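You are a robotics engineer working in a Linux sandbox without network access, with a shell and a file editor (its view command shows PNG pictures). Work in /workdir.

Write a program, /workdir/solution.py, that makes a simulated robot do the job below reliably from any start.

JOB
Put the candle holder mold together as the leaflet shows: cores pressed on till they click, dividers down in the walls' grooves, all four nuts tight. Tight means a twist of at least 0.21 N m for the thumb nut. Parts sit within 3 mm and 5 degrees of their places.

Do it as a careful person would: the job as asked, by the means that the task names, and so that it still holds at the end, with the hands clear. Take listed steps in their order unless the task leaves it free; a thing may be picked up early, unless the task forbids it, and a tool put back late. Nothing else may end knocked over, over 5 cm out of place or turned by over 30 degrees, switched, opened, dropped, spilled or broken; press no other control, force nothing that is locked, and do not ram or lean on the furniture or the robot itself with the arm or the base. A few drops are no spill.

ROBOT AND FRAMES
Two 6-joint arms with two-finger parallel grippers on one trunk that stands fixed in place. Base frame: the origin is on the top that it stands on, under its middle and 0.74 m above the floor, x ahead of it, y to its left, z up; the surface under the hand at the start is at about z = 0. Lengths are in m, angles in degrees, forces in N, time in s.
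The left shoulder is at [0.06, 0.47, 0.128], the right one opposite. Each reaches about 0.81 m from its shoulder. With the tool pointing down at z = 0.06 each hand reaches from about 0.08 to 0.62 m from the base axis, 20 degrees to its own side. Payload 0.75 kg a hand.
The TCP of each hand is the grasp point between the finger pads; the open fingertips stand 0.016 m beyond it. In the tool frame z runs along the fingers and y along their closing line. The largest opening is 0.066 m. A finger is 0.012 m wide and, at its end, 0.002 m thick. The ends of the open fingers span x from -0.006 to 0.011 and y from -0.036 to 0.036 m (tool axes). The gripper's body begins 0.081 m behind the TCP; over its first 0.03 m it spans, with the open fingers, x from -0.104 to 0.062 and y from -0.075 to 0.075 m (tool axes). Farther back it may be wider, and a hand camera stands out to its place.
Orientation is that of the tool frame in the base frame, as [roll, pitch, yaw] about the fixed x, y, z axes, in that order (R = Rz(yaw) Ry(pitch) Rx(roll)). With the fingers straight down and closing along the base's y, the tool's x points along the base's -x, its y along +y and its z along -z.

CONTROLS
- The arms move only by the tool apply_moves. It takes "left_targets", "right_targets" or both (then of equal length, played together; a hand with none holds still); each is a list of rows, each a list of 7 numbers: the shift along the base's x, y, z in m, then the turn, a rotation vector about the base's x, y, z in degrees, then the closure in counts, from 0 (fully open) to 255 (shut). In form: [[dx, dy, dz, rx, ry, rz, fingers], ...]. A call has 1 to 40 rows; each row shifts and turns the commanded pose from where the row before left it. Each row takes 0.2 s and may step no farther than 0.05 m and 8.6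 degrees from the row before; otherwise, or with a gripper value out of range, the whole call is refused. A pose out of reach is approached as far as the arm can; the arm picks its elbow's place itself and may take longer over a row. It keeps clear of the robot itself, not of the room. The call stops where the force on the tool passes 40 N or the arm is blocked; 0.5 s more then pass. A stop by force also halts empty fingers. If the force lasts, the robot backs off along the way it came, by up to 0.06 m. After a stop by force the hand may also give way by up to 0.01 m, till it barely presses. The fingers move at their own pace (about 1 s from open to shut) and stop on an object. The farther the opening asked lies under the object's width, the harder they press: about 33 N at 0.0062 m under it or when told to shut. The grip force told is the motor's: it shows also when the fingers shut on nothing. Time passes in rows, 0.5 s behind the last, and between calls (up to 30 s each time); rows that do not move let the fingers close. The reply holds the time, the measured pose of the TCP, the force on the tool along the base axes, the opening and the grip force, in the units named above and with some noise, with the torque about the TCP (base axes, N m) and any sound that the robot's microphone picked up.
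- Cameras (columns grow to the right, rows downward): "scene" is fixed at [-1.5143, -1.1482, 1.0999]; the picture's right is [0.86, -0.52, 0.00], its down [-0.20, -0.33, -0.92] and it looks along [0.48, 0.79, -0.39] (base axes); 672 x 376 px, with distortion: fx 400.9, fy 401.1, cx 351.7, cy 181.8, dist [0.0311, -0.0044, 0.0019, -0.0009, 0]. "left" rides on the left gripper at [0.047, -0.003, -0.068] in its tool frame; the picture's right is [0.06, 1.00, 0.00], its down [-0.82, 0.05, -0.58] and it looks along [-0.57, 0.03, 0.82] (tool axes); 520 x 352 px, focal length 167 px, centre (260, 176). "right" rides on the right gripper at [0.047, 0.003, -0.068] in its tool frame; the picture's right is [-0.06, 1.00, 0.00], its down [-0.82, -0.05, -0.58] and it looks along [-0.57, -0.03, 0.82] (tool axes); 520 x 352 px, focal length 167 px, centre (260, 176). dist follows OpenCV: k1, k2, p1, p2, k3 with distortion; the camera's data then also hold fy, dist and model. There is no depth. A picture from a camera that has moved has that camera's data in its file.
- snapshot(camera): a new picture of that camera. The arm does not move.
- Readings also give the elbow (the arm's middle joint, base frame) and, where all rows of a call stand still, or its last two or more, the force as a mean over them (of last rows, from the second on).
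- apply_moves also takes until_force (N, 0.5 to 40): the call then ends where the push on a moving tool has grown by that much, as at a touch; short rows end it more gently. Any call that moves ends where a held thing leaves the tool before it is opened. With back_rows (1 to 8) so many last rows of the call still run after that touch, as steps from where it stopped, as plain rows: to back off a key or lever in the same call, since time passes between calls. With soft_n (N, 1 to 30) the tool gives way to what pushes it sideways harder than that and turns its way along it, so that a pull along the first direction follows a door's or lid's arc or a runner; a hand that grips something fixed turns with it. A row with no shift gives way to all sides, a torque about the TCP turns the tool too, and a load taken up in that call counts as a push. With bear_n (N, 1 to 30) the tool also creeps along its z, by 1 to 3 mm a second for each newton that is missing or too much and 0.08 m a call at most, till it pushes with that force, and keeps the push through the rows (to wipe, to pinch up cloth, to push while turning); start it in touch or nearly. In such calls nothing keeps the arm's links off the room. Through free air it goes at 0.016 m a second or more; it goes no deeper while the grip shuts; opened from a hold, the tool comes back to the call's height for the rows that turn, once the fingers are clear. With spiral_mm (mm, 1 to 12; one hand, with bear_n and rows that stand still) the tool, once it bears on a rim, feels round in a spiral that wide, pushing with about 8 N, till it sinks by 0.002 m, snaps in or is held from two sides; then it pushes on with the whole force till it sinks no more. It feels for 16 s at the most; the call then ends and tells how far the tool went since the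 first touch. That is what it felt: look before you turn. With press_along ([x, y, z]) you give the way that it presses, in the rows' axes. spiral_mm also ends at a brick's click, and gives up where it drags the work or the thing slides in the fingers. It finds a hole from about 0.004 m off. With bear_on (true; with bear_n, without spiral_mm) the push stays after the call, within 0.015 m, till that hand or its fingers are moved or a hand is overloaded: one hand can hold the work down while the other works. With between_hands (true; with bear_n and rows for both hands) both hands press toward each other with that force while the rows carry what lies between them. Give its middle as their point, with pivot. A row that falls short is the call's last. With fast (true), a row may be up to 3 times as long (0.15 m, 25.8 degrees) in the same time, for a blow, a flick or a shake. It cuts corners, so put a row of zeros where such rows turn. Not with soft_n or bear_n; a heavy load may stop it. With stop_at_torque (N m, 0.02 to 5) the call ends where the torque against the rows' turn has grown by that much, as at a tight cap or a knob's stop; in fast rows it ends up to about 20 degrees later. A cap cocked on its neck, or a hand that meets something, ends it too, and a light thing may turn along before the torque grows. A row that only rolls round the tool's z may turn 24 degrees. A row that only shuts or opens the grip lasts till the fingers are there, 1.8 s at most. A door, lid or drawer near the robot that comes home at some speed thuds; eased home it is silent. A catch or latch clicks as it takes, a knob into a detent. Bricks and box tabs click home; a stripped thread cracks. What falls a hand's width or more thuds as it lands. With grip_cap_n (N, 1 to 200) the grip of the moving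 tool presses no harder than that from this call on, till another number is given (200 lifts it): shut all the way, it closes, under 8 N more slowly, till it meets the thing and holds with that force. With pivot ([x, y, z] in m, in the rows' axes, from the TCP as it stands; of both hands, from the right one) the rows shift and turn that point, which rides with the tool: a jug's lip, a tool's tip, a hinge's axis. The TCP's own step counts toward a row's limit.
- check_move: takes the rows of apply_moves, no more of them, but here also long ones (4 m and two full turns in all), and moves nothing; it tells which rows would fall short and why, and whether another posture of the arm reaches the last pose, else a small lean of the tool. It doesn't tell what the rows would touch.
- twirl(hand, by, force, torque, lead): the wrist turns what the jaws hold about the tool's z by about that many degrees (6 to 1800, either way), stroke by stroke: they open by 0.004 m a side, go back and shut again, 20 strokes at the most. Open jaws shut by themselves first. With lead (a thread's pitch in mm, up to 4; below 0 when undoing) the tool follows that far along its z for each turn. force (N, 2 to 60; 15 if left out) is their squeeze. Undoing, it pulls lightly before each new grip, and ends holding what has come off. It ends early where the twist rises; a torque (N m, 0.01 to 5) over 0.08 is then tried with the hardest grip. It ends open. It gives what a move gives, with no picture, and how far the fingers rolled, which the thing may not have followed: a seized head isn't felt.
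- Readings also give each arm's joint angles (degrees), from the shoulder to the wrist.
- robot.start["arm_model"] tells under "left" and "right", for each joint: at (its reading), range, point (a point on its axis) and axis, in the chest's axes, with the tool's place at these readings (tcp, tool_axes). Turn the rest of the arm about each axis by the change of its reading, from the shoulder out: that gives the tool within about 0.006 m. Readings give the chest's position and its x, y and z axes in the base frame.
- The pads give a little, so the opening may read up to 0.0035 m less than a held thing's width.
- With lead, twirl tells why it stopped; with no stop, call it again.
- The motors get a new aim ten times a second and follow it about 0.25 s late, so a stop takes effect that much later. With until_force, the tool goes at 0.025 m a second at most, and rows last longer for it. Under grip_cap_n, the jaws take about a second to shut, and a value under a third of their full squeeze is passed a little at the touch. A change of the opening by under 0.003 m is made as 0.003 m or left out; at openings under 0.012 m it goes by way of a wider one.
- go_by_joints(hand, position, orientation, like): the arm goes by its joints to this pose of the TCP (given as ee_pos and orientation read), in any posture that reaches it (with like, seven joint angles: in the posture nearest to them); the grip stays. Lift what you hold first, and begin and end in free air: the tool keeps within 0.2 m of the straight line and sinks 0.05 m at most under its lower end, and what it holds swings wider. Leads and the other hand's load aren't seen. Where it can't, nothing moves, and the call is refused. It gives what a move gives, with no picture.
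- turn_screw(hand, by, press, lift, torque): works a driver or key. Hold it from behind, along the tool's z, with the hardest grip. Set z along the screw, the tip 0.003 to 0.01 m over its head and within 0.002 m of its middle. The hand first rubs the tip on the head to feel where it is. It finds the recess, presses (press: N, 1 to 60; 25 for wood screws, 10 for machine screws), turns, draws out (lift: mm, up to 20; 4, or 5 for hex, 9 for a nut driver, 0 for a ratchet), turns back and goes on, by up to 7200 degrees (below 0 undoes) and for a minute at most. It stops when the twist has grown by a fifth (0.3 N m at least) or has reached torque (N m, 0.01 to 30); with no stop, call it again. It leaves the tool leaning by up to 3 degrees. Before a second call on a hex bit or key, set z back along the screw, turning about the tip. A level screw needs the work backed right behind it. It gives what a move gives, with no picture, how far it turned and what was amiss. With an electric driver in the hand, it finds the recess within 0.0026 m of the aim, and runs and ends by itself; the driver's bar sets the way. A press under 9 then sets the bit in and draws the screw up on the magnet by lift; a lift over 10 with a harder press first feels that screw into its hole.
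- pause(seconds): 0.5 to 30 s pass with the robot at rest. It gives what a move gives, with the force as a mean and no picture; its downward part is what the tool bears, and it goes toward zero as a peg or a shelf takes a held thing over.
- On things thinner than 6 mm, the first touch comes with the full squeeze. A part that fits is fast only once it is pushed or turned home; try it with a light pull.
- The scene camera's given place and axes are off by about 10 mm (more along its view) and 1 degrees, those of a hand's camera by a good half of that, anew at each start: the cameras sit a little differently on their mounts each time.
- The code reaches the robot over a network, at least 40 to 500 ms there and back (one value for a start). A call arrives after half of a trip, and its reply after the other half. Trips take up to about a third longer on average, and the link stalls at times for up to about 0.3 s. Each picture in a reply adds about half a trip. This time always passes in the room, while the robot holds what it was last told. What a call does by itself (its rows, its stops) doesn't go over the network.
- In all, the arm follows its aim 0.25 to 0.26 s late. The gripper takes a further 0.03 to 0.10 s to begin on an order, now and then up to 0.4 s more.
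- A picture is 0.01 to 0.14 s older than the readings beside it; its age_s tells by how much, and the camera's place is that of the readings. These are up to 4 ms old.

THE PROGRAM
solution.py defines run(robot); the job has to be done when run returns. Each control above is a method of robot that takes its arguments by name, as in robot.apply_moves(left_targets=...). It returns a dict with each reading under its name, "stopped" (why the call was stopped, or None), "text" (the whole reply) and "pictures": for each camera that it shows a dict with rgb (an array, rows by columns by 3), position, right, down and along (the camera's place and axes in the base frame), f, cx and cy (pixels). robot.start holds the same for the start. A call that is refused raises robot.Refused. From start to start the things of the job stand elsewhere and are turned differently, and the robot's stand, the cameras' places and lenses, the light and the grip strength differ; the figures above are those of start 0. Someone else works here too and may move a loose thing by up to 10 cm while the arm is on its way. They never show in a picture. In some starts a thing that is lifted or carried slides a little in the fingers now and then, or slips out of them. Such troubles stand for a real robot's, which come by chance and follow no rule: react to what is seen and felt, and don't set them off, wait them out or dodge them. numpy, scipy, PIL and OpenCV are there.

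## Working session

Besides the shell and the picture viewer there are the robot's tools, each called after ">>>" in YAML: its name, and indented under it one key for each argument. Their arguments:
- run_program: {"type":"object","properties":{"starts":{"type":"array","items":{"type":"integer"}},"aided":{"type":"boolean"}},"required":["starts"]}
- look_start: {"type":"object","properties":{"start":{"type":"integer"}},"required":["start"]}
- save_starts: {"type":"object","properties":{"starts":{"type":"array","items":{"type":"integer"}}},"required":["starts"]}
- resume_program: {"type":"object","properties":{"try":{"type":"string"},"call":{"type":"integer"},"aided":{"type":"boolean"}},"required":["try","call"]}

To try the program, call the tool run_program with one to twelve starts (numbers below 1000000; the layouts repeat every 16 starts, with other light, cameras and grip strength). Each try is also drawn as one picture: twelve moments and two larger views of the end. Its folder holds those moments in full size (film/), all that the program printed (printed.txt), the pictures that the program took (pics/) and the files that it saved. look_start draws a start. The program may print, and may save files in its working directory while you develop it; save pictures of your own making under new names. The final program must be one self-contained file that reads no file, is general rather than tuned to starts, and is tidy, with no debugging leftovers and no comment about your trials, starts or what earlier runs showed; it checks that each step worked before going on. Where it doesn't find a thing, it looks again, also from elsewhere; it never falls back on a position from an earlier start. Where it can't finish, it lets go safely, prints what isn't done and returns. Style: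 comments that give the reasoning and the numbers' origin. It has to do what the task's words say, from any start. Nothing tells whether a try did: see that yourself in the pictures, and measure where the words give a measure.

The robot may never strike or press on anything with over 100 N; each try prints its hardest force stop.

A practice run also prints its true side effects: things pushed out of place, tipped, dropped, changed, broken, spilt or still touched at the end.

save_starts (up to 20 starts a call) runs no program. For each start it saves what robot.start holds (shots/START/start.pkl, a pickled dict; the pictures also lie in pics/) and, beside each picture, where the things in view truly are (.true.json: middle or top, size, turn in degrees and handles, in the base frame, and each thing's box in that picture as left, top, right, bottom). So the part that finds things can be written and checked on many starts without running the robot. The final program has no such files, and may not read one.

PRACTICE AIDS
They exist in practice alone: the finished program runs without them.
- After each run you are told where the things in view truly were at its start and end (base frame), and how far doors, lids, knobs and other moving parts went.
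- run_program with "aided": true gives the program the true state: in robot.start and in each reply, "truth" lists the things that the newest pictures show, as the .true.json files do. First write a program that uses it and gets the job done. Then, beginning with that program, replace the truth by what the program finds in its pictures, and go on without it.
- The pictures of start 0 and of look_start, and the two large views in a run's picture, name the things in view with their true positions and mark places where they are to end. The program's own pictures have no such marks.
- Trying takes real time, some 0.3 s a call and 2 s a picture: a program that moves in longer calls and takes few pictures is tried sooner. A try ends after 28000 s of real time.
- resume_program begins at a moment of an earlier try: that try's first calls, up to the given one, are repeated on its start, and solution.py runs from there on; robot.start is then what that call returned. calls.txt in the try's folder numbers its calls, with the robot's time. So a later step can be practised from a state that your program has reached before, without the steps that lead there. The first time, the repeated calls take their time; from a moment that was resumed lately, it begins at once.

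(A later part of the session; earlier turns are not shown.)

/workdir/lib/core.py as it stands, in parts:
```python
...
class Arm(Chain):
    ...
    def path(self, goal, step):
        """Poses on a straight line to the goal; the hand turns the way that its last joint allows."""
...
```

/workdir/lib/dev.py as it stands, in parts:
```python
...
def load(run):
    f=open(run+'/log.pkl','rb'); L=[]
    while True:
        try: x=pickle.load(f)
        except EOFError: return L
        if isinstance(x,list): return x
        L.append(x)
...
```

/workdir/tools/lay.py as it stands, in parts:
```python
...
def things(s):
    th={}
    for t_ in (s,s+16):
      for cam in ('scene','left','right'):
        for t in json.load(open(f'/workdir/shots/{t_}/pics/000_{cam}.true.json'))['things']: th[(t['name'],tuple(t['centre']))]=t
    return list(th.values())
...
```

```bash
cd /workdir; cat src/d_arm.py src/e_survey.py
```

```text
# ------------------------------------------------------------------------- the arms

# Each joint is a spring with friction, as step tests of the joints show: it stays put while
# it lies within HOLD of where the spring wants it, and trails by DRAG while it moves.
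HOLD = np.array([0.35, 0.80, 0.60, 0.30, 0.35, 0.40]) * DEG
DRAG = np.array([0.22, 0.55, 0.37, 0.08, 0.08, 0.15]) * DEG
STIFFNESS = np.array([200.0, 200.0, 200.0, 40.0, 40.0, 40.0])   # N m / rad
CREEP_TIME = np.array([40.0, 35.0, 15.0])   # s; held by friction, the big joints still creep
ROW_TIME = 0.2
# The longest distance from shoulder to wrist is 0.606 m; sag and friction need the rest.
WRIST_REACH = 0.594


def lean_and_yaw(rotation):
    """Split a tool's orientation into its lean from straight down and its turn about z."""
    axis = np.cross(-UP, rotation[:, 2])
    sine = np.linalg.norm(axis)
    lean = axis / (sine + 1e-12) * math.atan2(sine, -rotation[2, 2])
    return lean, yaw_of(turn(-lean) @ rotation @ TOOL_DOWN)


def tool_pose(position, yaw, pitch=0.0):
    """The tool with its camera looking toward `yaw`, the fingers pitched that way by `pitch`."""
    return frame(turn(yaw * UP) @ turn([0, -pitch, 0]) @ TOOL_DOWN, position)


def pose_in(reply, side):
    roll, pitch, yaw = np.radians(reply[side + "_orientation"])
    return frame(turn(yaw * UP) @ turn([0, pitch, 0]) @ turn([roll, 0, 0]), reply[side + "_ee_pos"])


class Arm(Chain):
    """One arm with its camera.  Poses outside this class are true ones, not readings."""

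    def __init__(self, robot, side):
        super().__init__(side)
        self.robot, self.side = robot, side
        self.offsets, self.closure = np.zeros(6), 0
        self.balance, self.mask_margin, self.pairs = np.ones(3), 16, []
        self.note(robot.start)
        self.drag = DRAG
        self.rest = self.joints   # the readings at which the joints' springs would be slack
        self.nominal_mount = self.mount = np.eye(4)
        self.shift = np.zeros(3)
        self.pairs.append((self.reading, View(self, robot.start["pictures"][side], 0).reported))
        self.relate_camera()
        self.mount = self.nominal_mount

    def note(self, reply):
        self.reply, self.reading = reply, pose_in(reply, self.side)
        self.joints = self.joints_for(self.reading)
        self.opening = reply[self.side + "_gripper_width"]
        self.force = np.array(reply[self.side + "_force"])
        return reply

    @property
    def tool(self):
        return self.forward(self.joints + self.offsets)[0]

    def relate_camera(self):
        """The reported camera rides on the reported tool, plus a small fixed shift in the base."""
        slopes = np.concatenate([np.c_[tool[:3, :3], np.eye(3)] for tool, _ in self.pairs]
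                                + [np.c_[np.zeros((3, 3)), 0.2 * np.eye(3)]])
        spans = np.concatenate([camera[:3, 3] - tool[:3, 3] for tool, camera in self.pairs] + [np.zeros(3)])
        place, self.shift = np.split(np.linalg.lstsq(slopes, spans, rcond=None)[0], 2)
        rotation = np.mean([tool[:3, :3].T @ camera[:3, :3] for tool, camera in self.pairs], axis=0)
        self.nominal_mount = frame(turn(turn_vector(rotation)), place)

    def reading_behind(self, camera):
        return upright(*-self.shift) @ camera @ inverse(self.nominal_mount)

    def look(self):
        view = View(self, self.robot.snapshot(camera=self.side)["pictures"][self.side], self.opening)
        self.pairs.append((self.reading, view.reported))
        return view

    def call(self, control, **arguments):
        return self.note(getattr(self.robot, control)(**arguments))

    def reaches(self, pose, roll_margin=12 * DEG):
        joints = self.joints_for(pose) - self.offsets
        margin = np.r_[[4 * DEG] * 5, roll_margin]
        return (np.all(joints > JOINT_LOW + margin) and np.all(joints < JOINT_HIGH - margin)
                and joints[4] > 20 * DEG and np.linalg.norm(self.wrist(pose)) < WRIST_REACH)

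    def path(self, goal, step):
        """Poses on a straight line to the goal; the hand turns the way that its last joint allows."""
        start = self.tool
        (lean, yaw), (end_lean, end_yaw) = lean_and_yaw(start[:3, :3]), lean_and_yaw(goal[:3, :3])
        change = self.sense * (self.joints_for(goal) - self.joints - self.offsets)
        rough = change[0] - change[5]
        swing = rough + wrap(end_yaw - yaw - rough)
        shift = goal[:3, 3] - start[:3, 3]
        angle = math.hypot(swing, np.linalg.norm(end_lean - lean))
        count = math.ceil(max(np.linalg.norm(shift) / step, angle / (6 * DEG), 1))
        # Rows at both ends are shorter, which spares a held part the jolt.
        shares = np.cumsum([0.5] + [1] * (count - 1) + [0.5]) / count if count > 1 else [1.0]
        return [frame(turn(lean + s * (end_lean - lean)) @ turn((yaw + s * swing) * UP) @ TOOL_DOWN,
                      start[:3, 3] + s * shift) for s in shares]

    def aim(self, rest):
        """The commanded pose under which gravity lets the arm hang at these joint readings."""
        elbow = UPPER_ARM[0] * math.cos(rest[1]) + UPPER_ARM[2] * math.sin(rest[1])
        forearm = FOREARM * math.sin(rest[1] + rest[2])
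        # Degrees of sag per m of lever, fitted to commands and readings.
        sag = np.array([0, 1.5 * forearm + 4.0 * elbow, 2.4 * forearm, 0, 0, 0]) * DEG
        return self.forward(rest - sag)[0]

    def drive(self, rests, **options):
        """Play one row for each of these rest points."""
        for first in range(0, len(rests), 40):
            batch = rests[first:first + 40]
            aims = [self.aim(rest) for rest in [self.rest, *batch]]
            rows = [np.r_[b[:3, 3] - a[:3, 3], turn_vector(b[:3, :3] @ a[:3, :3].T) / DEG].tolist()
                    + [self.closure] for a, b in zip(aims, aims[1:])]
            self.call("apply_moves", **{self.side + "_targets": rows}, **options)
            self.rest = batch[-1]
            if self.reply["stopped"]:
                self.rest = self.joints
                break
        return self.reply

    def track(self, goals, step):
        """Joint readings along straight lines through the goals."""
        start = self.joints
        track = [start]
        for goal in goals:
            track += [self.joints_for(pose) - self.offsets for pose in self.path(goal, step)]
            self.joints = track[-1]
        self.joints = start
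        return track

    def move(self, *goals, step=0.03, dwell=2, **options):
        """Go through free air to the goals in turn, leading each joint by its drag.

        The lead is taken back at the end, so that the arm does not creep on."""
        track = self.track(goals, step)
        rests, lead = [], np.zeros(6)
        for before, joints in zip(track, track[1:]):
            lead = np.clip(lead + 4 * (joints - before), -self.drag, self.drag)
            rests.append(joints + lead)
        self.drive(rests + [rests[-1]] * dwell + [track[-1]], **options)
        if not self.reply["stopped"]:
            # Where a sliding joint came to rest tells how far off its spring and drag are reckoned.
            slid = np.abs(track[-1] - track[max(0, len(track) - 5)]) > 0.3 * DEG
            miss = slid * np.clip(self.joints - track[-1], -HOLD, HOLD)
            self.drag = np.clip(self.drag - 0.12 * miss * np.sign(lead), DRAG / 2, HOLD)
            self.rest = self.joints + np.clip(self.rest + 0.7 * miss - self.joints, -HOLD, HOLD)
        return self.reply

    def error(self, goal, point=(0, 0, 0)):
        """How far a point of the tool is from where it would be at the goal pose."""
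        return carry(goal, point) - carry(self.tool, point)

    def jacobian(self, point):
        """How a point of the tool moves with each joint."""
        tool, motions = self.forward(self.joints + self.offsets)
        return motions[:3] + np.cross(motions[3:].T, carry(tool, point)).T

    def push(self, force, point, rows=3, dwell=2):
        """Let the joints' springs put a force (base axes) on a point of the tool where it is."""
        rest = self.joints + self.jacobian(point).T @ force / STIFFNESS
        return self.drive(list(np.linspace(self.rest, rest, rows + 1)[1:]) + [rest] * dwell)

    def set_opening(self, opening, **options):
        self.closure = int(round(255 * (1 - np.clip(opening / FULL_OPENING, 0, 1))))
        return self.drive([self.rest], **options)


# -------------------------------------------------------------------------- survey

# Tool places (x, |y|, pitch) at 0.24 m height from which each arm sees its half of the table.
SURVEY = ((0.26, 0.38, 0), (0.42, 0.37, 14), (0.42, 0.17, 14), (0.29, 0.13, 0), (0.16, 0.21, -4))
SURVEY_HEIGHT = 0.24
# Hand turn against the arm's direction, height and pitch for the calibration pictures.
CALIBRATION = ((-120, 0.21, 0), (-60, 0.15, -12), (0, 0.14, 12), (55, 0.22, 10), (120, 0.16, -6))


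def park_pose(arm):
    return tool_pose((0.24, -0.42 * arm.sense, SURVEY_HEIGHT), 0)


def survey(arm):
    views = []
    for x, y, pitch in SURVEY:
        arm.move(tool_pose((x, -y * arm.sense, SURVEY_HEIGHT), 0, pitch * DEG), step=0.04)
        views.append(arm.look())
    return views


def balance_colours(arm, views):
    """Scale the channels so that the brown paper on the table has its standard colour."""
    pixels = np.concatenate([view.raw[:140:2, ::2].reshape(-1, 3) for view in views]) + 1.0
    red, green, blue = pixels.T
    paper = (red > green) & (red < 1.35 * green) & (blue > 0.6 * green) & (blue < 0.9 * green)
    arm.balance = TABLE_COLOUR / np.median(pixels[paper & (green > 70)], axis=0)


def find_mount(arm, views):
    """Place the camera on the hand by the fingers' edges, which are the same in every picture."""
    blend = copy.copy(views[0])
    blend.raw = np.percentile([view.raw for view in views], 75, axis=0)
    for reach in (28, 16, 8, 4, 2):
        adjust([arm], finger_sightings([blend], reach), [], reach)
    arm.mask_margin = 3
    for view in views:
        view.update()


def calibration_views(arm, plate):
    """Look at the plate with the hand turned all ways: that tells each joint's offset apart."""
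    views, toward = [], plate.pose[:3, 3] - arm.shoulder
    for roll, height, pitch in CALIBRATION:
        yaw = math.atan2(toward[1], toward[0]) + arm.sense * roll * DEG
        pose = tool_pose((0, 0, height), yaw, pitch * DEG)
        ray = pose[:3, :3] @ [-0.3, 0, 1]   # the middle of the picture's free part
        eye = carry(pose, arm.mount[:3, 3])
        pose[:2, 3] = plate.pose[:2, 3] - (eye - ray * eye[2] / ray[2])[:2]
        pose[0, 3] = np.clip(pose[0, 3], 0.2, 0.36)   # clear of the mast and of the leaflet
        while not arm.reaches(raised(pose, 0.02), 0) and abs(pose[1, 3]) < 0.3:
            pose[1, 3] -= 0.01 * arm.sense
        arm.move(pose, step=0.04)
        views.append(arm.look())
    return views


def rough_plate(views):
    matches = best_matches(from_above(views, "plate", SIZE["plate"][2]), SIZE["plate"], False, 1, 0.2)
    if not matches:
        raise Trouble("the base plate is not in sight")
    x, y, yaw = matches[0]
    return Part("plate", upright(x, y, 0, yaw))


def calibrate_on_plate(arms, views, plate):
    """Match the plate in each view by itself, from coarse to fine; returns the views that agree."""
    for shift, angle, reaches in ((0.015, 4 * DEG, (26, 14, 7, 3)), (0.008, 2 * DEG, (14, 7, 3)),
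                                  (0.003, 0.5 * DEG, (5, 3))):
        sightings = finger_sightings(views, 3)
        for view in views:
            fit = Fit(plate, [view], plate.pose, camera_doubt(view, plate.pose, shift, angle), reaches)
            if fit.good(60, 0.7):
                sightings.append(part_sighting(view, plate, fit.pose, 2))
        for reach in (24, 3):
            adjust(arms, sightings, [plate], reach)
        for view in views:
            view.update()
    return [sighting.view for sighting, part in sightings if part]
```

```bash
cd /workdir; cat lib/dev.py lib/ex.py tools/t_cal.py tools/build.sh; cat solution.py
```

```text
import pickle, time, numpy as np, cv2, os
import core as c
np.set_printoptions(precision=2,suppress=True,linewidth=200)
class Logged:
    """logs every call"""
    def __init__(s,robot):
        s._r=robot; s.start=robot.start; s.Refused=robot.Refused; s.log=[('start',{},robot.start)]; s.truth={}; s.f=open('log.txt','w'); s.t0=time.time()
        s.lf=open('log.pkl','wb'); pickle.dump(s.log[0],s.lf); s.n=0
    def say(s,*a): print(f'[{s.n}]',*a,file=s.f,flush=True)
    def __getattr__(s,name):
        def f(**kw):
            r=getattr(s._r,name)(**kw); s.n+=1; pickle.dump((name,kw,r),s.lf); s.lf.flush(); s.last=r
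            if 'truth' in r: s.truth=r['truth']
            extra=[l for l in r.get('text','').split('\n') if not l.startswith(('left_','right_','chest','time_s','taken','left joints','right joints'))]
            if extra or r.get('stopped'): s.say('   <',name,r.get('stopped'),extra)
            return r
        return f
def load(run):
    f=open(run+'/log.pkl','rb'); L=[]
    while True:
        try: x=pickle.load(f)
        except EOFError: return L
        if isinstance(x,list): return x
        L.append(x)
class Replay:
    Refused=RuntimeError
    def __init__(s,run): s.log=load(run); s.start=s.log[0][2]; s.n=0; s.truth=s.start.get('truth')
    def say(s,*a): print(f'[{s.n}]',*a)
    def __getattr__(s,name):
        def f(**kw):
            s.n+=1; n,k,r=s.log[s.n]; assert n==name,(s.n,n,name)
            if 'truth' in r: s.truth=r['truth']
            return r
        return f
KIND={'mold base plate':'plate','grooved mold wall':'wall','mold divider':'divider','round mold core':'core','thumb nut':'nut'}
def draw(view,parts,k=2,mask=True,reach=None):
    im=cv2.resize(np.uint8(np.clip(view.raw,0,255))[:,:,::-1],None,fx=k,fy=k,interpolation=cv2.INTER_CUBIC)
    if mask:
        cs,_=cv2.findContours(cv2.resize(view.fingers,None,fx=k,fy=k,interpolation=cv2.INTER_NEAREST),cv2.RETR_LIST,cv2.CHAIN_APPROX_SIMPLE); cv2.drawContours(im,cs,-1,(0,200,255),1)
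    def dots(U,col):
        for u in U:
            if abs(u).max()<2000: cv2.circle(im,tuple(np.round(((u+.5)*k-.5)*16).astype(int)),16,col,-1,cv2.LINE_AA,4)
    for p in parts:
        L=c.inverse(view.camera)@p.pose; E=p.edges(c.inverse(L)[:3,3]); X=c.carry(L,E[:,:3]); U=view.project(X); ok=(X[:,2]>.02)&view.shows(U)&~view.hidden(X,c.solids_of(parts,p))
        dots(U[ok],(0,255,0))
        if reach: dots(c.Sighting(view,E,L,reach,c.solids_of(parts,p)).pixels,(0,0,255))
    return im
def grid(ims,cols,path='/workdir/tmp/a.png'):
    ims=list(ims)
    while len(ims)%cols: ims.append(np.zeros_like(ims[0]))
    cv2.imwrite(path,np.vstack([np.hstack(ims[i:i+cols]) for i in range(0,len(ims),cols)]))
def state(run,R):
    """calibrated arms and parts of a survey-only run"""
    import sys,io,contextlib; p=f'/workdir/tmp/{run}.pkl'
    if not os.path.exists(p):
        sys.path.insert(0,'/workdir/tools'); import t_cal
        with contextlib.redirect_stdout(io.StringIO()): arms,V,parts=t_cal.cal('/workdir/runs/'+run)
        for a in arms: a.robot=None
        pickle.dump((arms,V,parts),open(p,'wb'))
    arms,V,parts=pickle.load(open(p,'rb'))
    for a in arms:
        a.robot=R
        if R and 'left_ee_pos' in R.start: a.note(R.start); a.rest=a.joints; a.drag=getattr(a,'drag',c.DRAG)
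    return arms,V,parts
from core import *
import dev,pickle
def near(parts,kind,x,y): return min([p for p in parts if p.kind==kind],key=lambda p:np.hypot(p.pose[0,3]-x,p.pose[1,3]-y))
class Ex:
    def __init__(s,robot,run):
        s.R=dev.Logged(robot); s.arms,s.V,s.parts=dev.state(run,s.R); s.L,s.Rt=s.arms; s.say=s.R.say; s.plate=s.parts[0]; s.shots=[]; s.held=None
    def st(s,a,tag,goal=None):
        e='' if goal is None else f'err {a.error(goal)*1e3} {step_between(a.tool,goal)[3:]/DEG}'
        s.say(tag,'tcp',a.tool[:3,3]*1e3,e,'F',a.force,'op',a.opening*1e3,a.reply[a.side+'_grasp_force'],'t',a.reply['time_s'])
    def truth(s,kind,pose):
        c=[t for t in s.R.truth if dev.KIND.get(t['name'])==kind]
        if c: t=min(c,key=lambda t:np.linalg.norm(t['centre']-pose[:3,3])); s.say('   truth',kind,t['centre'],t['yaw'],t['tilt'],t['foot_top_z'])
    def keep(s,v,tag):
        s.shots.append((tag,v,[Part(p.kind,p.pose.copy()) for p in s.parts])); cv2.imwrite(f'v{s.R.n:03d}_{tag}.png',dev.draw(v,s.parts,2,reach=2))
    def locate(s,v,p,shift=.004,reaches=(10,5,3,2)):
        cov=spread(shift,.0003,.05*DEG,shift*8)+camera_doubt(v,p.pose,.0005,.15*DEG)
        f=Fit(p,[v],p.pose,cov,reaches,solids_of(s.parts,p)); d=step_between(p.pose,f.pose)
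        s.say('locate',p.kind,d[:3]*1e3,d[3:]/DEG,f.matched,f.expected,'sd',np.sqrt(np.diag(f.covariance))[:3]*1e3)
        if f.good(): p.pose=f.pose
        return f
    def inhand(s,v,p):
        g=v.tool@s.held
        f=Fit(p,[v],g,spread(.002,.002,1.5*DEG,1*DEG),(10,5,3,2),solids_of(s.parts,p)); d=step_between(g,f.pose)
        s.say('inhand',p.kind,d[:3]*1e3,d[3:]/DEG,f.matched,f.expected,'sd',np.sqrt(np.diag(f.covariance))*[1e3,1e3,1e3,57,57,57])
        if f.good(): s.held=inverse(v.tool)@f.pose
        p.pose=v.tool@s.held
    def settle(s,a,goal,tol=.0004,n=4,dwell=8):
        for i in range(n):
            if np.linalg.norm(a.error(goal)[:2])<tol and abs(a.error(goal)[2])<3*tol: break
            a.move(goal,dwell=dwell); s.st(a,' settle',goal)
    def fine(s,a,goal,point=(0,0,0),tol=(.001,.001,.0015),n=3):
        for i in range(n):
            if np.all(abs(a.error(goal,point))<tol): break
            a.move(goal); s.st(a,' again',goal)
    def pick(s,a,p,grip,opening,yaw=None):
        """grip: tool in the part's level frame"""
        G=lambda:upright(*p.pose[:3,3],yaw_of(p.pose) if yaw is None else yaw)@grip
        hi=G(); hi[2,3]=.14; a.closure=int(255*(1-opening/.066))
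        a.move(hi,raised(G(),.045)); s.st(a,'above',raised(G(),.045))
        v=a.look(); s.locate(v,p); s.keep(v,'above')
        a.move(raised(G(),.02)); s.st(a,'lower',raised(G(),.02))
        a.move(G(),step=.01); s.st(a,'at',G()); s.fine(a,G(),tol=(.001,.001,.0015))
        s.held=inverse(a.tool)@p.pose
        a.set_opening(0); s.st(a,'shut',G()); s.held[1,3]=0
        a.move(raised(G(),.05),step=.015); s.st(a,'lifted',raised(G(),.05))
        v=a.look(); s.inhand(v,p); s.keep(v,'held'); s.truth(p.kind,p.pose)
    def over(s,a,p,place,lifts):
        """place(): the part's final pose"""
        goal=lambda h:raised(place(),h)@inverse(s.held)
        hi=goal(0); hi[2,3]=max(.14,goal(lifts[0])[2,3]); up=a.tool; up[2,3]=hi[2,3]
        a.move(up,hi)
        for h in lifts:
            a.move(goal(h),step=.015); s.st(a,f'over {h}',goal(h))
            v=a.look(); p.pose=v.tool@s.held; s.inhand(v,p); s.locate(v,s.plate,.002,(5,3,2)); s.keep(v,'over'); s.truth(p.kind,p.pose)
        return goal
    def save(s,tag=None):
        for a in s.arms: a.robot=None
        if tag: pickle.dump((s.arms,s.V,s.parts),open(f'/workdir/tmp/{tag}.pkl','wb'))
        pickle.dump((s.shots,s.held),open('shots.pkl','wb'))
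import sys,time; sys.path.insert(0,'/workdir/lib')
from core import *
import dev,pickle
def cal(run,verbose=True):
    R=dev.Replay(run); arms=[Arm(R,s) for s in('left','right')]; views={}; t=time.time()
    for a in arms: a.move(park_pose(a),step=.04)
    for a in arms:
        views[a]=survey(a); a.move(park_pose(a),step=.04); balance_colours(a,views[a]); find_mount(a,views[a]); print(a.side,a.balance,a.mount[:3,3]*1e3)
    plate=rough_plate(views[arms[0]]+views[arms[1]]); print('rough',plate.pose[:2,3]*1e3,yaw_of(plate.pose)/DEG,time.time()-t)
    for a in arms:
        views[a]+=calibration_views(a,plate); a.move(park_pose(a),step=.04)
        off=step_between(a.nominal_mount,a.mount); a.relate_camera(); a.mount=nudge(a.nominal_mount,off); print(a.shift*1e3,a.nominal_mount[:3,3]*1e3)
    V=views[arms[0]]+views[arms[1]]
    for v in V: v.update()
    good=calibrate_on_plate(arms,V,plate); print('good',[int(v in good) for v in V],time.time()-t)
    def show():
        for a in arms: print(a.side,a.offsets/DEG,a.mount[:3,3]*1e3,step_between(a.nominal_mount,a.mount)[3:]/DEG)
    show(); parts=[plate]
    for kind in('wall','core','nut','divider'):
        f=detect(kind,V,solids_of(parts),RACK_FLOOR*(kind=='divider')); parts+=f[:COUNT[kind]]; print(kind,len(f),round(time.time()-t,1))
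    for p in parts: p.pose=upright(*p.pose[:2,3],RACK_FLOOR*(p.kind=='divider'),yaw_of(p.pose))
    refine_calibration(arms,V,parts,(3,2)); show(); print(time.time()-t)
    tr={}
    for n,k,r in R.log:
        for x in r.get('truth',[]): tr[x['name'],tuple(x['centre'])]=x
    for p in parts:
        x=min([x for x in tr.values() if dev.KIND.get(x['name'])==p.kind],key=lambda x:np.hypot(*(x['centre'][:2]-p.pose[:2,3])))
        f=Fit(p,V,p.pose,spread(1e-5,1e-5,1e-5,1e-5),(2,),solids_of(parts,p))
        print(p.kind,p.pose[:2,3].round(3)*1e3,(p.pose[:2,3]-x['centre'][:2])*1e3,'' if p.kind in ROUND else round(wrap(yaw_of(p.pose)-x['yaw']*DEG)/DEG,1),f.matched,round(f.share,2))
    return arms,V,parts
if __name__=='__main__':
    arms,V,parts=cal(sys.argv[1])
    dev.grid([dev.draw(v,parts,1) for v in V],4)
#!/bin/sh
cd /workdir && cat src/[a-z]_*.py > lib/core.py
import sys; sys.path.insert(0,'/workdir/lib')
from ex import *
def run(robot):
    E=Ex(robot,'cores8'); a=E.L; W=[]
    def choose(a,p,place,z):
        return max([tool_pose((0,0,z),f) for f in (0,math.pi)],key=lambda g:min(175*DEG-abs(a.joints_for(T@g)[5]) for T in (p.pose,place())))
    def enter(a,p,goal,entry,tries=5):
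        pt=E.held[:3,3]
        for i in range(tries):
            g=goal(entry+.005); a.move(g,step=.004); E.st(a,'hover',g); E.fine(a,g,pt,(.0007,.0007,.002))
            g=goal(entry-.006); a.move(g,step=.003); E.st(a,'enter',g); E.say('  pt err',a.error(g,pt)*1e3)
            v=a.look(); E.inhand(v,p); E.keep(v,'in'); E.truth(p.kind,p.pose)
            if a.error(goal(entry-.006),E.held[:3,3])[2]>-.003: return True
    for xy,side in (((.251,.315),1),((.459,.235),-1)):
        p=near(E.parts,'wall',*xy); W.append(p)
        place=lambda:E.plate.pose@upright(0,side*STUD_Y,PLATE_TOP,math.pi*(side>0))
        E.pick(a,p,choose(a,p,place,.036),.05)
        goal=E.over(a,p,place,(.075,)); pt=E.held[:3,3]
        enter(a,p,goal,STUD_TOP-PLATE_TOP)
        a.move(goal(0),step=.006); E.st(a,'down',goal(0))
        a.push(np.array([0,0,-8]),pt); E.st(a,'push',goal(0))
        a.push(np.zeros(3),pt); E.st(a,'unloaded',goal(0))
        a.set_opening(.034); E.st(a,'open',goal(0))
        a.move(raised(a.tool,.07)); E.st(a,'up')
        v=a.look(); p.pose=place(); E.locate(v,E.plate); E.locate(v,p); E.keep(v,'done'); E.truth('wall',p.pose); E.truth('plate',p.pose)
    a.move(raised(a.tool,.05),park_pose(a)); a=E.Rt
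    for xy,gx in (((.328,-.206),-.1035),((.292,-.206),-.0345)):
        p=near(E.parts,'divider',*xy)
        def place():
            ends=[carry(w.pose,(x,.011,0)) for w in W for x in GROOVE_X]; c=carry(E.plate.pose,(gx,0,0)); ends=sorted(ends,key=lambda e:np.linalg.norm(e-c))[:2]
            d=ends[1]-ends[0]; d*=np.sign(d[0]); return upright(*np.mean(ends,0),math.atan2(d[1],d[0]))
        E.pick(a,p,choose(a,p,place,.038),.022)
        goal=E.over(a,p,place,(.052,)); pt=E.held[:3,3]
        v=E.shots[-1][1]
        for w in W: E.locate(v,w,.0007,(4,2))
        enter(a,p,goal,.04)
        a.move(goal(0),step=.006); E.st(a,'down',goal(0))
        a.push(np.array([0,0,-8]),pt); E.st(a,'push',goal(0))
        a.push(np.zeros(3),pt); E.st(a,'unloaded',goal(0))
        a.set_opening(.022); E.st(a,'open',goal(0))
        a.move(raised(a.tool,.07)); E.st(a,'up')
        v=a.look(); p.pose=place(); E.locate(v,E.plate); E.locate(v,p); E.keep(v,'done'); E.truth('divider',p.pose); E.truth('plate',p.pose)
    p=near(E.parts,'nut',.359,-.118); yaw=50*DEG
    E.pick(a,p,tool_pose((0,0,.019),0),.05,yaw)
    place=lambda:E.plate.pose@upright(-STUD_X,-STUD_Y,PLATE_TOP+.04,yaw_of(inverse(E.plate.pose)@upright(0,0,0,yaw_of(p.pose))))
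    goal=E.over(a,p,place,(.05,.03)); pt=E.held[:3,3]
    g=goal(.023); a.move(g,step=.004); E.st(a,'hover',g); E.fine(a,g,pt,(.0007,.0007,.002))
    g=goal(.011); a.move(g,step=.003); E.st(a,'enter',g); E.truth('nut',a.tool)
    a.push(np.array([0,0,-6]),pt); E.st(a,'push',goal(0)); E.truth('nut',a.tool)
    for by in (360,1800,1800,900):
        r=a.call('twirl',hand='right',by=by,lead=1.25,torque=.3); E.st(a,'twirled',goal(0)); E.say(r['text']); 
        v=a.look(); p.pose=raised(place(),0); E.keep(v,'twirl'); E.truth('nut',a.tool); E.truth('plate',a.tool)
    a.rest=a.joints; a.closure=80
    a.move(raised(a.tool,.07)); E.st(a,'up'); E.keep(a.look(),'end')
    E.save()
```

View /workdir/start0/pics/000_scene.png

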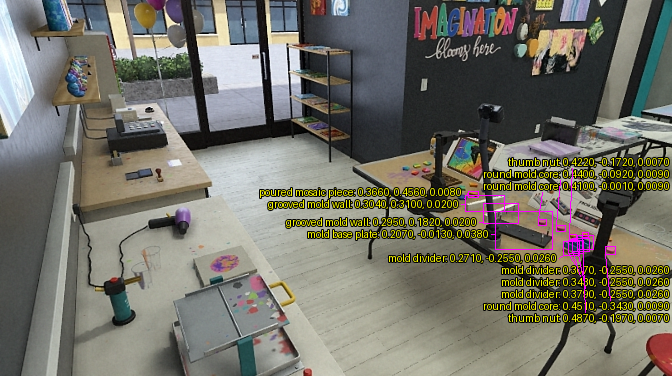

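```bash
cd /workdir; ls runs; ls runs/014_start8 | head -80; cat runs/014_start8/log.txt | cut -c1-220 | tail -120
```

```text
002_start1
003_start5
004_start0
004_start1
004_start12
005_start12
006_start12
008_start13
008_start8
009_start8
010_start8
011_start12
011_start8
012_start8
013_start8
014_start8
calls.txt
film
film.png
log.pkl
log.txt
pics
printed.txt
shots.pkl
solution.py
v002_above.png
v007_held.png
v010_over.png
v015_in.png
v021_done.png
v023_above.png
v028_held.png
v031_over.png
v037_in.png
v043_done.png
v046_above.png
v051_held.png
v054_over.png
v057_in.png
v063_done.png
v065_above.png
v070_held.png
v073_over.png
v077_in.png
v083_in.png
v089_done.png
v091_above.png
v099_held.png
v102_over.png
v104_over.png
v112_twirl.png
v114_twirl.png
v116_twirl.png
v118_twirl.png
v120_end.png
[104]    truth nut [0.232, -0.054, 0.094] 68.0 1 [0.087, 0.101]
[105] hover tcp [232.15 -53.08 101.12] err [ 0.97 -1.52 -1.96] [ 0.08  0.3  -0.  ] F [-0.2  0.5 -0.7] op 27.2 33.3 t 855.4
[106]  again tcp [231.64 -54.18  99.83] err [ 1.49 -0.42 -0.67] [ 0.   -0.01  0.  ] F [ 0.2 -0.9  0.4] op 27.2 32.7 t 856.9
[107]  again tcp [232.04 -53.68  99.72] err [ 1.08 -0.91 -0.56] [-0.01  0.19  0.1 ] F [0.1 1.5 0.1] op 27.2 32.7 t 858.3
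[108]  again tcp [231.44 -53.67  99.73] err [ 1.68 -0.92 -0.58] [ 0.19  0.11 -0.  ] F [ 0.9  1.1 -0.3] op 27.2 32.9 t 859.7
[109] enter tcp [232.85 -55.14  86.54] err [0.28 0.55 0.62] [-0.03  0.19 -0.04] F [ 0.9  0.8 -0.3] op 27.2 33.0 t 862.1
[109]    truth nut [0.232, -0.055, 0.074] 68.0 1 [0.067, 0.081]
[110] push tcp [232.75 -55.25  85.94] err [ 0.38  0.65 -9.78] [-0.03  0.19 -0.14] F [0.7 1.1 0.5] op 27.2 33.5 t 863.6
[110]    truth nut [0.233, -0.055, 0.073] 68.0 1 [0.066, 0.081]
[111]    < twirl None ['fingers rolled: 360.0', 'strokes: 4']
[111] twirled tcp [230.32 -56.35  81.67] err [ 2.8   1.76 -5.51] [-0.62 -0.95  0.78] F [ 0.5  0.5 -0.8] op 42.5 0.0 t 892.3
[111] time_s: 892.3
left_ee_pos: [0.243, 0.4252, 0.2395]
left_orientation: [177.6, 0.2, -179.9]
left_force: [0.5, -0.5, 0.6]
left_mean force: [0.13, 0.01, -0.07]
left_ft_torque: [-0.02, 0.02, 0.0]
left_gripper_width: 0.0335
left_grasp_force: 0.0
left_joint angles: [16.3, -32.1, 0.0, 117.2, -2.4, 95.4, 16.1]
left_elbow: [-0.045, 0.5011, 0.4138]
right_ee_pos: [0.23, -0.0537, 0.083]
right_orientation: [-178.5, 0.7, -133.5]
right_force: [0.5, 0.5, -0.8]
right_mean force: [0.42, 0.39, -0.51]
right_ft_torque: [0.06, 0.01, 0.0]
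right_gripper_width: 0.0425
right_grasp_force: 0.0
right_joint angles: [68.5, 21.9, 0.0, 87.9, -1.7, 70.2, 22.5]
right_elbow: [0.1208, -0.3141, 0.3839]
chest position: [-0.0001, -0.0001, 0.1281]
chest axes: [[1.0, 0.0, 0.0], [0.0, 1.0, 0.0], [0.0, 0.0, 1.0]]
fingers rolled: 360.0
strokes: 4
[112]    truth nut [0.231, -0.056, 0.07] 67.0 0 [0.063, 0.077]
[112]    truth plate [0.189, 0.068, 0.038] -90.0 0 [0.0, 0.075]
[113]    < twirl None ['fingers rolled: 388.0', 'strokes: 5']
[113] twirled tcp [230.43 -56.78  74.89] err [2.69 2.18 1.27] [ -0.71  -0.7  -43.14] F [ 1.3  2.2 -1.3] op 66.0 0.0 t 955.5
[113] time_s: 955.5
left_ee_pos: [0.243, 0.4253, 0.2395]
left_orientation: [177.6, 0.2, -179.9]
left_force: [-1.0, 0.3, 0.2]
left_mean force: [0.04, 0.07, 0.17]
left_ft_torque: [0.01, 0.0, -0.03]
left_gripper_width: 0.0335
left_grasp_force: 0.1
left_joint angles: [16.3, -32.1, 0.0, 117.2, -2.4, 95.4, 16.1]
left_elbow: [-0.0452, 0.4999, 0.4141]
right_ee_pos: [0.2301, -0.0541, 0.0762]
right_orientation: [-179.6, 1.4, -177.4]
right_force: [1.3, 2.2, -1.3]
right_mean force: [0.79, 2.37, -0.07]
right_ft_torque: [0.0, 0.01, 0.0]
right_gripper_width: 0.066
right_grasp_force: 0.0
right_joint angles: [68.4, 22.2, 0.0, 88.7, -1.5, 68.9, 66.3]
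right_elbow: [0.1219, -0.3131, 0.3829]
chest position: [-0.0001, -0.0001, 0.1281]
chest axes: [[1.0, 0.0, 0.0], [0.0, 1.0, 0.0], [0.0, 0.0, 1.0]]
fingers rolled: 388.0
strokes: 5
[114]    truth nut [0.22, -0.058, 0.069] 25.0 0 [0.062, 0.076]
[114]    truth plate [0.19, 0.07, 0.038] -96.0 0 [0.0, 0.075]
[115]    < twirl the grip shut on nothing ['fingers rolled: 832.0', 'strokes: 8', 'stopped: the grip shut on nothing']
[115] twirled tcp [216.51 -62.76  71.03] err [16.61  8.16  5.12] [ -0.5   -1.44 -10.45] F [-1.4 -2.6  1.2] op 0.0 20.7 t 1041.4
[115] time_s: 1041.4
left_ee_pos: [0.243, 0.4253, 0.2395]
left_orientation: [177.6, 0.2, -179.9]
left_force: [0.9, 0.2, -0.1]
left_mean force: [-0.15, 0.05, 0.05]
left_ft_torque: [-0.02, 0.01, -0.04]
left_gripper_width: 0.0335
left_grasp_force: 0.1
left_joint angles: [16.3, -32.1, 0.0, 117.2, -2.4, 95.4, 16.1]
left_elbow: [-0.0452, 0.4999, 0.4141]
right_ee_pos: [0.2162, -0.0601, 0.0723]
right_orientation: [-178.8, 0.4, -144.7]
right_force: [-1.4, -2.6, 1.2]
right_mean force: [-0.82, -1.65, 2.4]
right_ft_torque: [0.03, 0.0, -0.02]
right_gripper_width: 0.0
right_grasp_force: 20.7
right_joint angles: [69.7, 20.9, 0.0, 91.6, -1.3, 67.9, 34.9]
right_elbow: [0.1168, -0.317, 0.3871]
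chest position: [-0.0001, -0.0001, 0.1281]
chest axes: [[1.0, 0.0, 0.0], [0.0, 1.0, 0.0], [0.0, 0.0, 1.0]]
fingers rolled: 832.0
strokes: 8
stopped: the grip shut on nothing
[116]    truth nut [0.234, -0.048, 0.066] -84.0 0 [0.059, 0.073]
[116]    truth plate [0.196, 0.077, 0.038] -92.0 0 [0.0, 0.075]
[117]    < twirl the jaws are shut, and hold nothing ['fingers rolled: 0.0', 'strokes: 0', 'stopped: the jaws are shut, and hold nothing']
[117] twirled tcp [216.51 -62.76  71.03] err [16.61  8.16  5.12] [ -0.5   -1.44 -10.45] F [-0.5 -2.3  2. ] op 0.0 21.2 t 1043.7
[117] time_s: 1043.7
left_ee_pos: [0.243, 0.4253, 0.2395]
left_orientation: [177.6, 0.2, -179.9]
left_force: [-0.4, 0.5, 0.1]
left_mean force: [0.05, 0.0, 0.07]
left_ft_torque: [0.02, -0.01, -0.02]
left_gripper_width: 0.0335
left_grasp_force: 0.0
left_joint angles: [16.3, -32.1, 0.0, 117.2, -2.4, 95.4, 16.1]
left_elbow: [-0.0452, 0.4999, 0.4141]
right_ee_pos: [0.2162, -0.0601, 0.0723]
right_orientation: [-178.8, 0.4, -144.7]
right_force: [-0.5, -2.3, 2.0]
right_mean force: [-0.71, -2.16, 1.68]
right_ft_torque: [0.02, -0.01, -0.03]
right_gripper_width: 0.0
right_grasp_force: 21.2
right_joint angles: [69.7, 20.9, 0.0, 91.6, -1.3, 67.9, 34.8]
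right_elbow: [0.1168, -0.317, 0.3871]
chest position: [-0.0001, -0.0001, 0.1281]
chest axes: [[1.0, 0.0, 0.0], [0.0, 1.0, 0.0], [0.0, 0.0, 1.0]]
fingers rolled: 0.0
strokes: 0
stopped: the jaws are shut, and hold nothing
[118]    truth nut [0.234, -0.048, 0.066] -84.0 0 [0.059, 0.073]
[118]    truth plate [0.196, 0.077, 0.038] -92.0 0 [0.0, 0.075]
[119] up tcp [216.92 -63.77 137.37]  F [ 0.1 -0.2 -0.8] op 45.699999999999996 0.2 t 1045.9
```

```bash
cd /workdir; cat tools/lay.py; ls tmp | head -50; ls shots | head -50; python -c "
import json;print(json.dumps(json.load(open('shots/0/pics/000_scene.true.json')))[:3000])" 2>/dev/null || ls shots/0 shots/0/*
```

```text
import json,numpy as np,cv2
def things(s):
    th={}
    for t_ in (s,s+16):
      for cam in ('scene','left','right'):
        for t in json.load(open(f'/workdir/shots/{t_}/pics/000_{cam}.true.json'))['things']: th[(t['name'],tuple(t['centre']))]=t
    return list(th.values())
if __name__=='__main__':
    ims=[]
    for s in range(16):
        im=np.full((400,600,3),255,np.uint8); P=lambda x,y:(int(300-y*480),int(375-x*480))
        for sy in(1,-1): cv2.circle(im,P(.06,sy*.47),int(.571*480),(200,200,200))
        cv2.circle(im,P(0,0),31,(0,0,0))
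        for t in things(s):
            n=t['name']; col={'mold base plate':(60,60,60),'grooved mold wall':(150,150,150),'mold divider':(255,0,0),'round mold core':(200,0,255),'thumb nut':(0,140,255),'leaflet':(0,160,0)}.get(n,(0,0,255))
            a=np.radians(t['yaw']); R=np.array([[np.cos(a),-np.sin(a)],[np.sin(a),np.cos(a)]])
            pts=[P(*(t['centre'][:2]+R@(np.array(c)*t['size'][:2])/2)) for c in((1,1),(1,-1),(-1,-1),(-1,1))]
            cv2.polylines(im,[np.array(pts)],True,col,2)
            if col==(0,0,255) and 'mosaic' not in n: cv2.putText(im,n[:14]+' %d'%(t['size'][2]*1e3),pts[0],0,.4,col)
            if n=='leaflet': print(s,t['centre'],t['size'],t['yaw'])
        cv2.putText(im,str(s),(5,390),0,1,(0,0,0),2); cv2.rectangle(im,(0,0),(599,399),(0,0,0)); ims.append(im)
    cv2.imwrite('/workdir/tmp/a.png',np.vstack([np.hstack(ims[i*4:i*4+4]) for i in range(4)]))
008_start13.pkl
008_start8.pkl
a.png
a8.png
all_left.png
all_right.png
b.png
cams.pkl
cores8.pkl
walls8.pkl
0
1
10
11
12
13
14
15
16
17
18
19
2
20
21
22
23
24
25
26
27
28
29
3
30
31
32
33
34
35
4
5
6
7
8
9
{"time_s": 0.0, "things": [{"name": "mold base plate", "centre": [0.207, -0.013, 0.038], "size": [0.29, 0.124, 0.075], "yaw": 108.0, "tilt": 0, "foot_top_z": [0.0, 0.075], "box": [495, 211, 552, 249]}, {"name": "grooved mold wall", "centre": [0.295, 0.182, 0.02], "size": [0.28, 0.022, 0.04], "yaw": -177.0, "tilt": 0, "foot_top_z": [0.0, 0.04], "box": [483, 203, 518, 223]}, {"name": "grooved mold wall", "centre": [0.304, 0.31, 0.02], "size": [0.28, 0.022, 0.04], "yaw": -5.0, "tilt": 0, "foot_top_z": [0.0, 0.04], "box": [465, 195, 504, 211]}, {"name": "mold divider", "centre": [0.271, -0.255, 0.026], "size": [0.071, 0.006, 0.04], "yaw": -90.0, "tilt": 0, "foot_top_z": [0.006, 0.046], "box": [563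, 241, 579, 255]}, {"name": "mold divider", "centre": [0.307, -0.255, 0.026], "size": [0.071, 0.006, 0.04], "yaw": -90.0, "tilt": 0, "foot_top_z": [0.006, 0.046], "box": [568, 240, 583, 253]}, {"name": "mold divider", "centre": [0.343, -0.255, 0.026], "size": [0.071, 0.006, 0.04], "yaw": -90.0, "tilt": 0, "foot_top_z": [0.006, 0.046], "box": [572, 238, 589, 251]}, {"name": "mold divider", "centre": [0.379, -0.255, 0.026], "size": [0.071, 0.006, 0.04], "yaw": -90.0, "tilt": 0, "foot_top_z": [0.006, 0.046], "box": [577, 235, 593, 249]}, {"name": "round mold core", "centre": [0.41, -0.001, 0.009], "size": [0.04, 0.04, 0.018], "yaw": -30.0, "tilt": 0, "foot_top_z": [0.0, 0.018], "box": [538, 219, 546, 225]}, {"name": "round mold core", "centre": [0.44, -0.092, 0.009], "size": [0.04, 0.04, 0.018], "yaw": -66.0, "tilt": 0, "foot_top_z": [0.0, 0.018], "box": [556, 225, 565, 231]}, {"name": "round mold core", "centre": [0.451, -0.343, 0.009], "size": [0.04, 0.04, 0.018], "yaw": 169.0, "tilt": 0, "foot_top_z": [0.0, 0.018], "box": [605, 246, 615, 254]}, {"name": "thumb nut", "centre": [0.422, -0.172, 0.007], "size": [0.029, 0.029, 0.014], "yaw": -160.0, "tilt": 0, "foot_top_z": [0.0, 0.014], "box": [569, 234, 576, 239]}, {"name": "thumb nut", "centre": [0.55, -0.283, 0.007], "size": [0.029, 0.029, 0.014], "yaw": 177.0, "tilt": 0, "foot_top_z": [0.0, 0.014]}, {"name": "thumb nut", "centre": [0.487, -0.197, 0.007], "size": [0.029, 0.029, 0.014], "yaw": 72.0, "tilt": 0, "foot_top_z": [0.0, 0.014], "box": [582, 232, 588, 237]}, {"name": "thumb nut", "centre": [0.363, -0.325, 0.007], "size": [0.029, 0.029, 0.014], "yaw": 110.0, "tilt": 0, "foot_top_z": [0.0, 0.014]}, {"name": "poured mosaic piece", "centre": [0.366, 0.456, 0.008], "size": [0.06, 0.04, 0.016], "yaw": -75.0, "tilt": 0,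 "foot_top_z": [0.0, 0.016], "box": [468, 191, 478, 197]}, {"name": "poured mosaic piece", "centre": [0.463, 0.456, 0.008], "size": [0.038, 0.045, 0.016], "yaw": -140.0, "tilt": 0, "foot_top_z": [0.0, 0.016]}]}
```

```bash
cd /workdir; python tools/lay.py; python - <<'E'
import sys; sys.path.insert(0,'tools')
from lay import things
import collections
names=collections.Counter()
for s in range(16):
    for t in things(s): names[(t['name'],tuple(t['size']))]+=1
for k,v in names.items():
    if 'mosaic' not in k[0]: print(k,v)
E
```

```text
2 [0.576, -0.004, 0.133] [0.42, 0.193, 0.265] -90.0
4 [0.64, 0.028, 0.133] [0.42, 0.193, 0.265] -92.0
5 [0.638, -0.059, 0.133] [0.42, 0.193, 0.265] -91.0
6 [0.621, -0.038, 0.133] [0.42, 0.193, 0.265] -88.0
8 [0.569, -0.021, 0.133] [0.42, 0.193, 0.265] -94.0
9 [0.584, 0.03, 0.133] [0.42, 0.193, 0.265] -90.0
10 [0.584, 0.03, 0.133] [0.42, 0.193, 0.265] -90.0
11 [0.59, 0.073, 0.133] [0.42, 0.193, 0.265] -90.0
13 [0.634, -0.02, 0.133] [0.42, 0.193, 0.265] -90.0
14 [0.643, -0.007, 0.133] [0.42, 0.193, 0.265] -89.0
15 [0.615, 0.082, 0.133] [0.42, 0.193, 0.265] -90.0
('mold base plate', (0.29, 0.124, 0.075)) 16
('grooved mold wall', (0.28, 0.022, 0.04)) 32
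('mold divider', (0.071, 0.006, 0.04)) 64
('round mold core', (0.04, 0.04, 0.018)) 48
('thumb nut', (0.029, 0.029, 0.014)) 63
('leaflet', (0.42, 0.193, 0.265)) 11
('large mixing cup', (0.082, 0.078, 0.108)) 13
```

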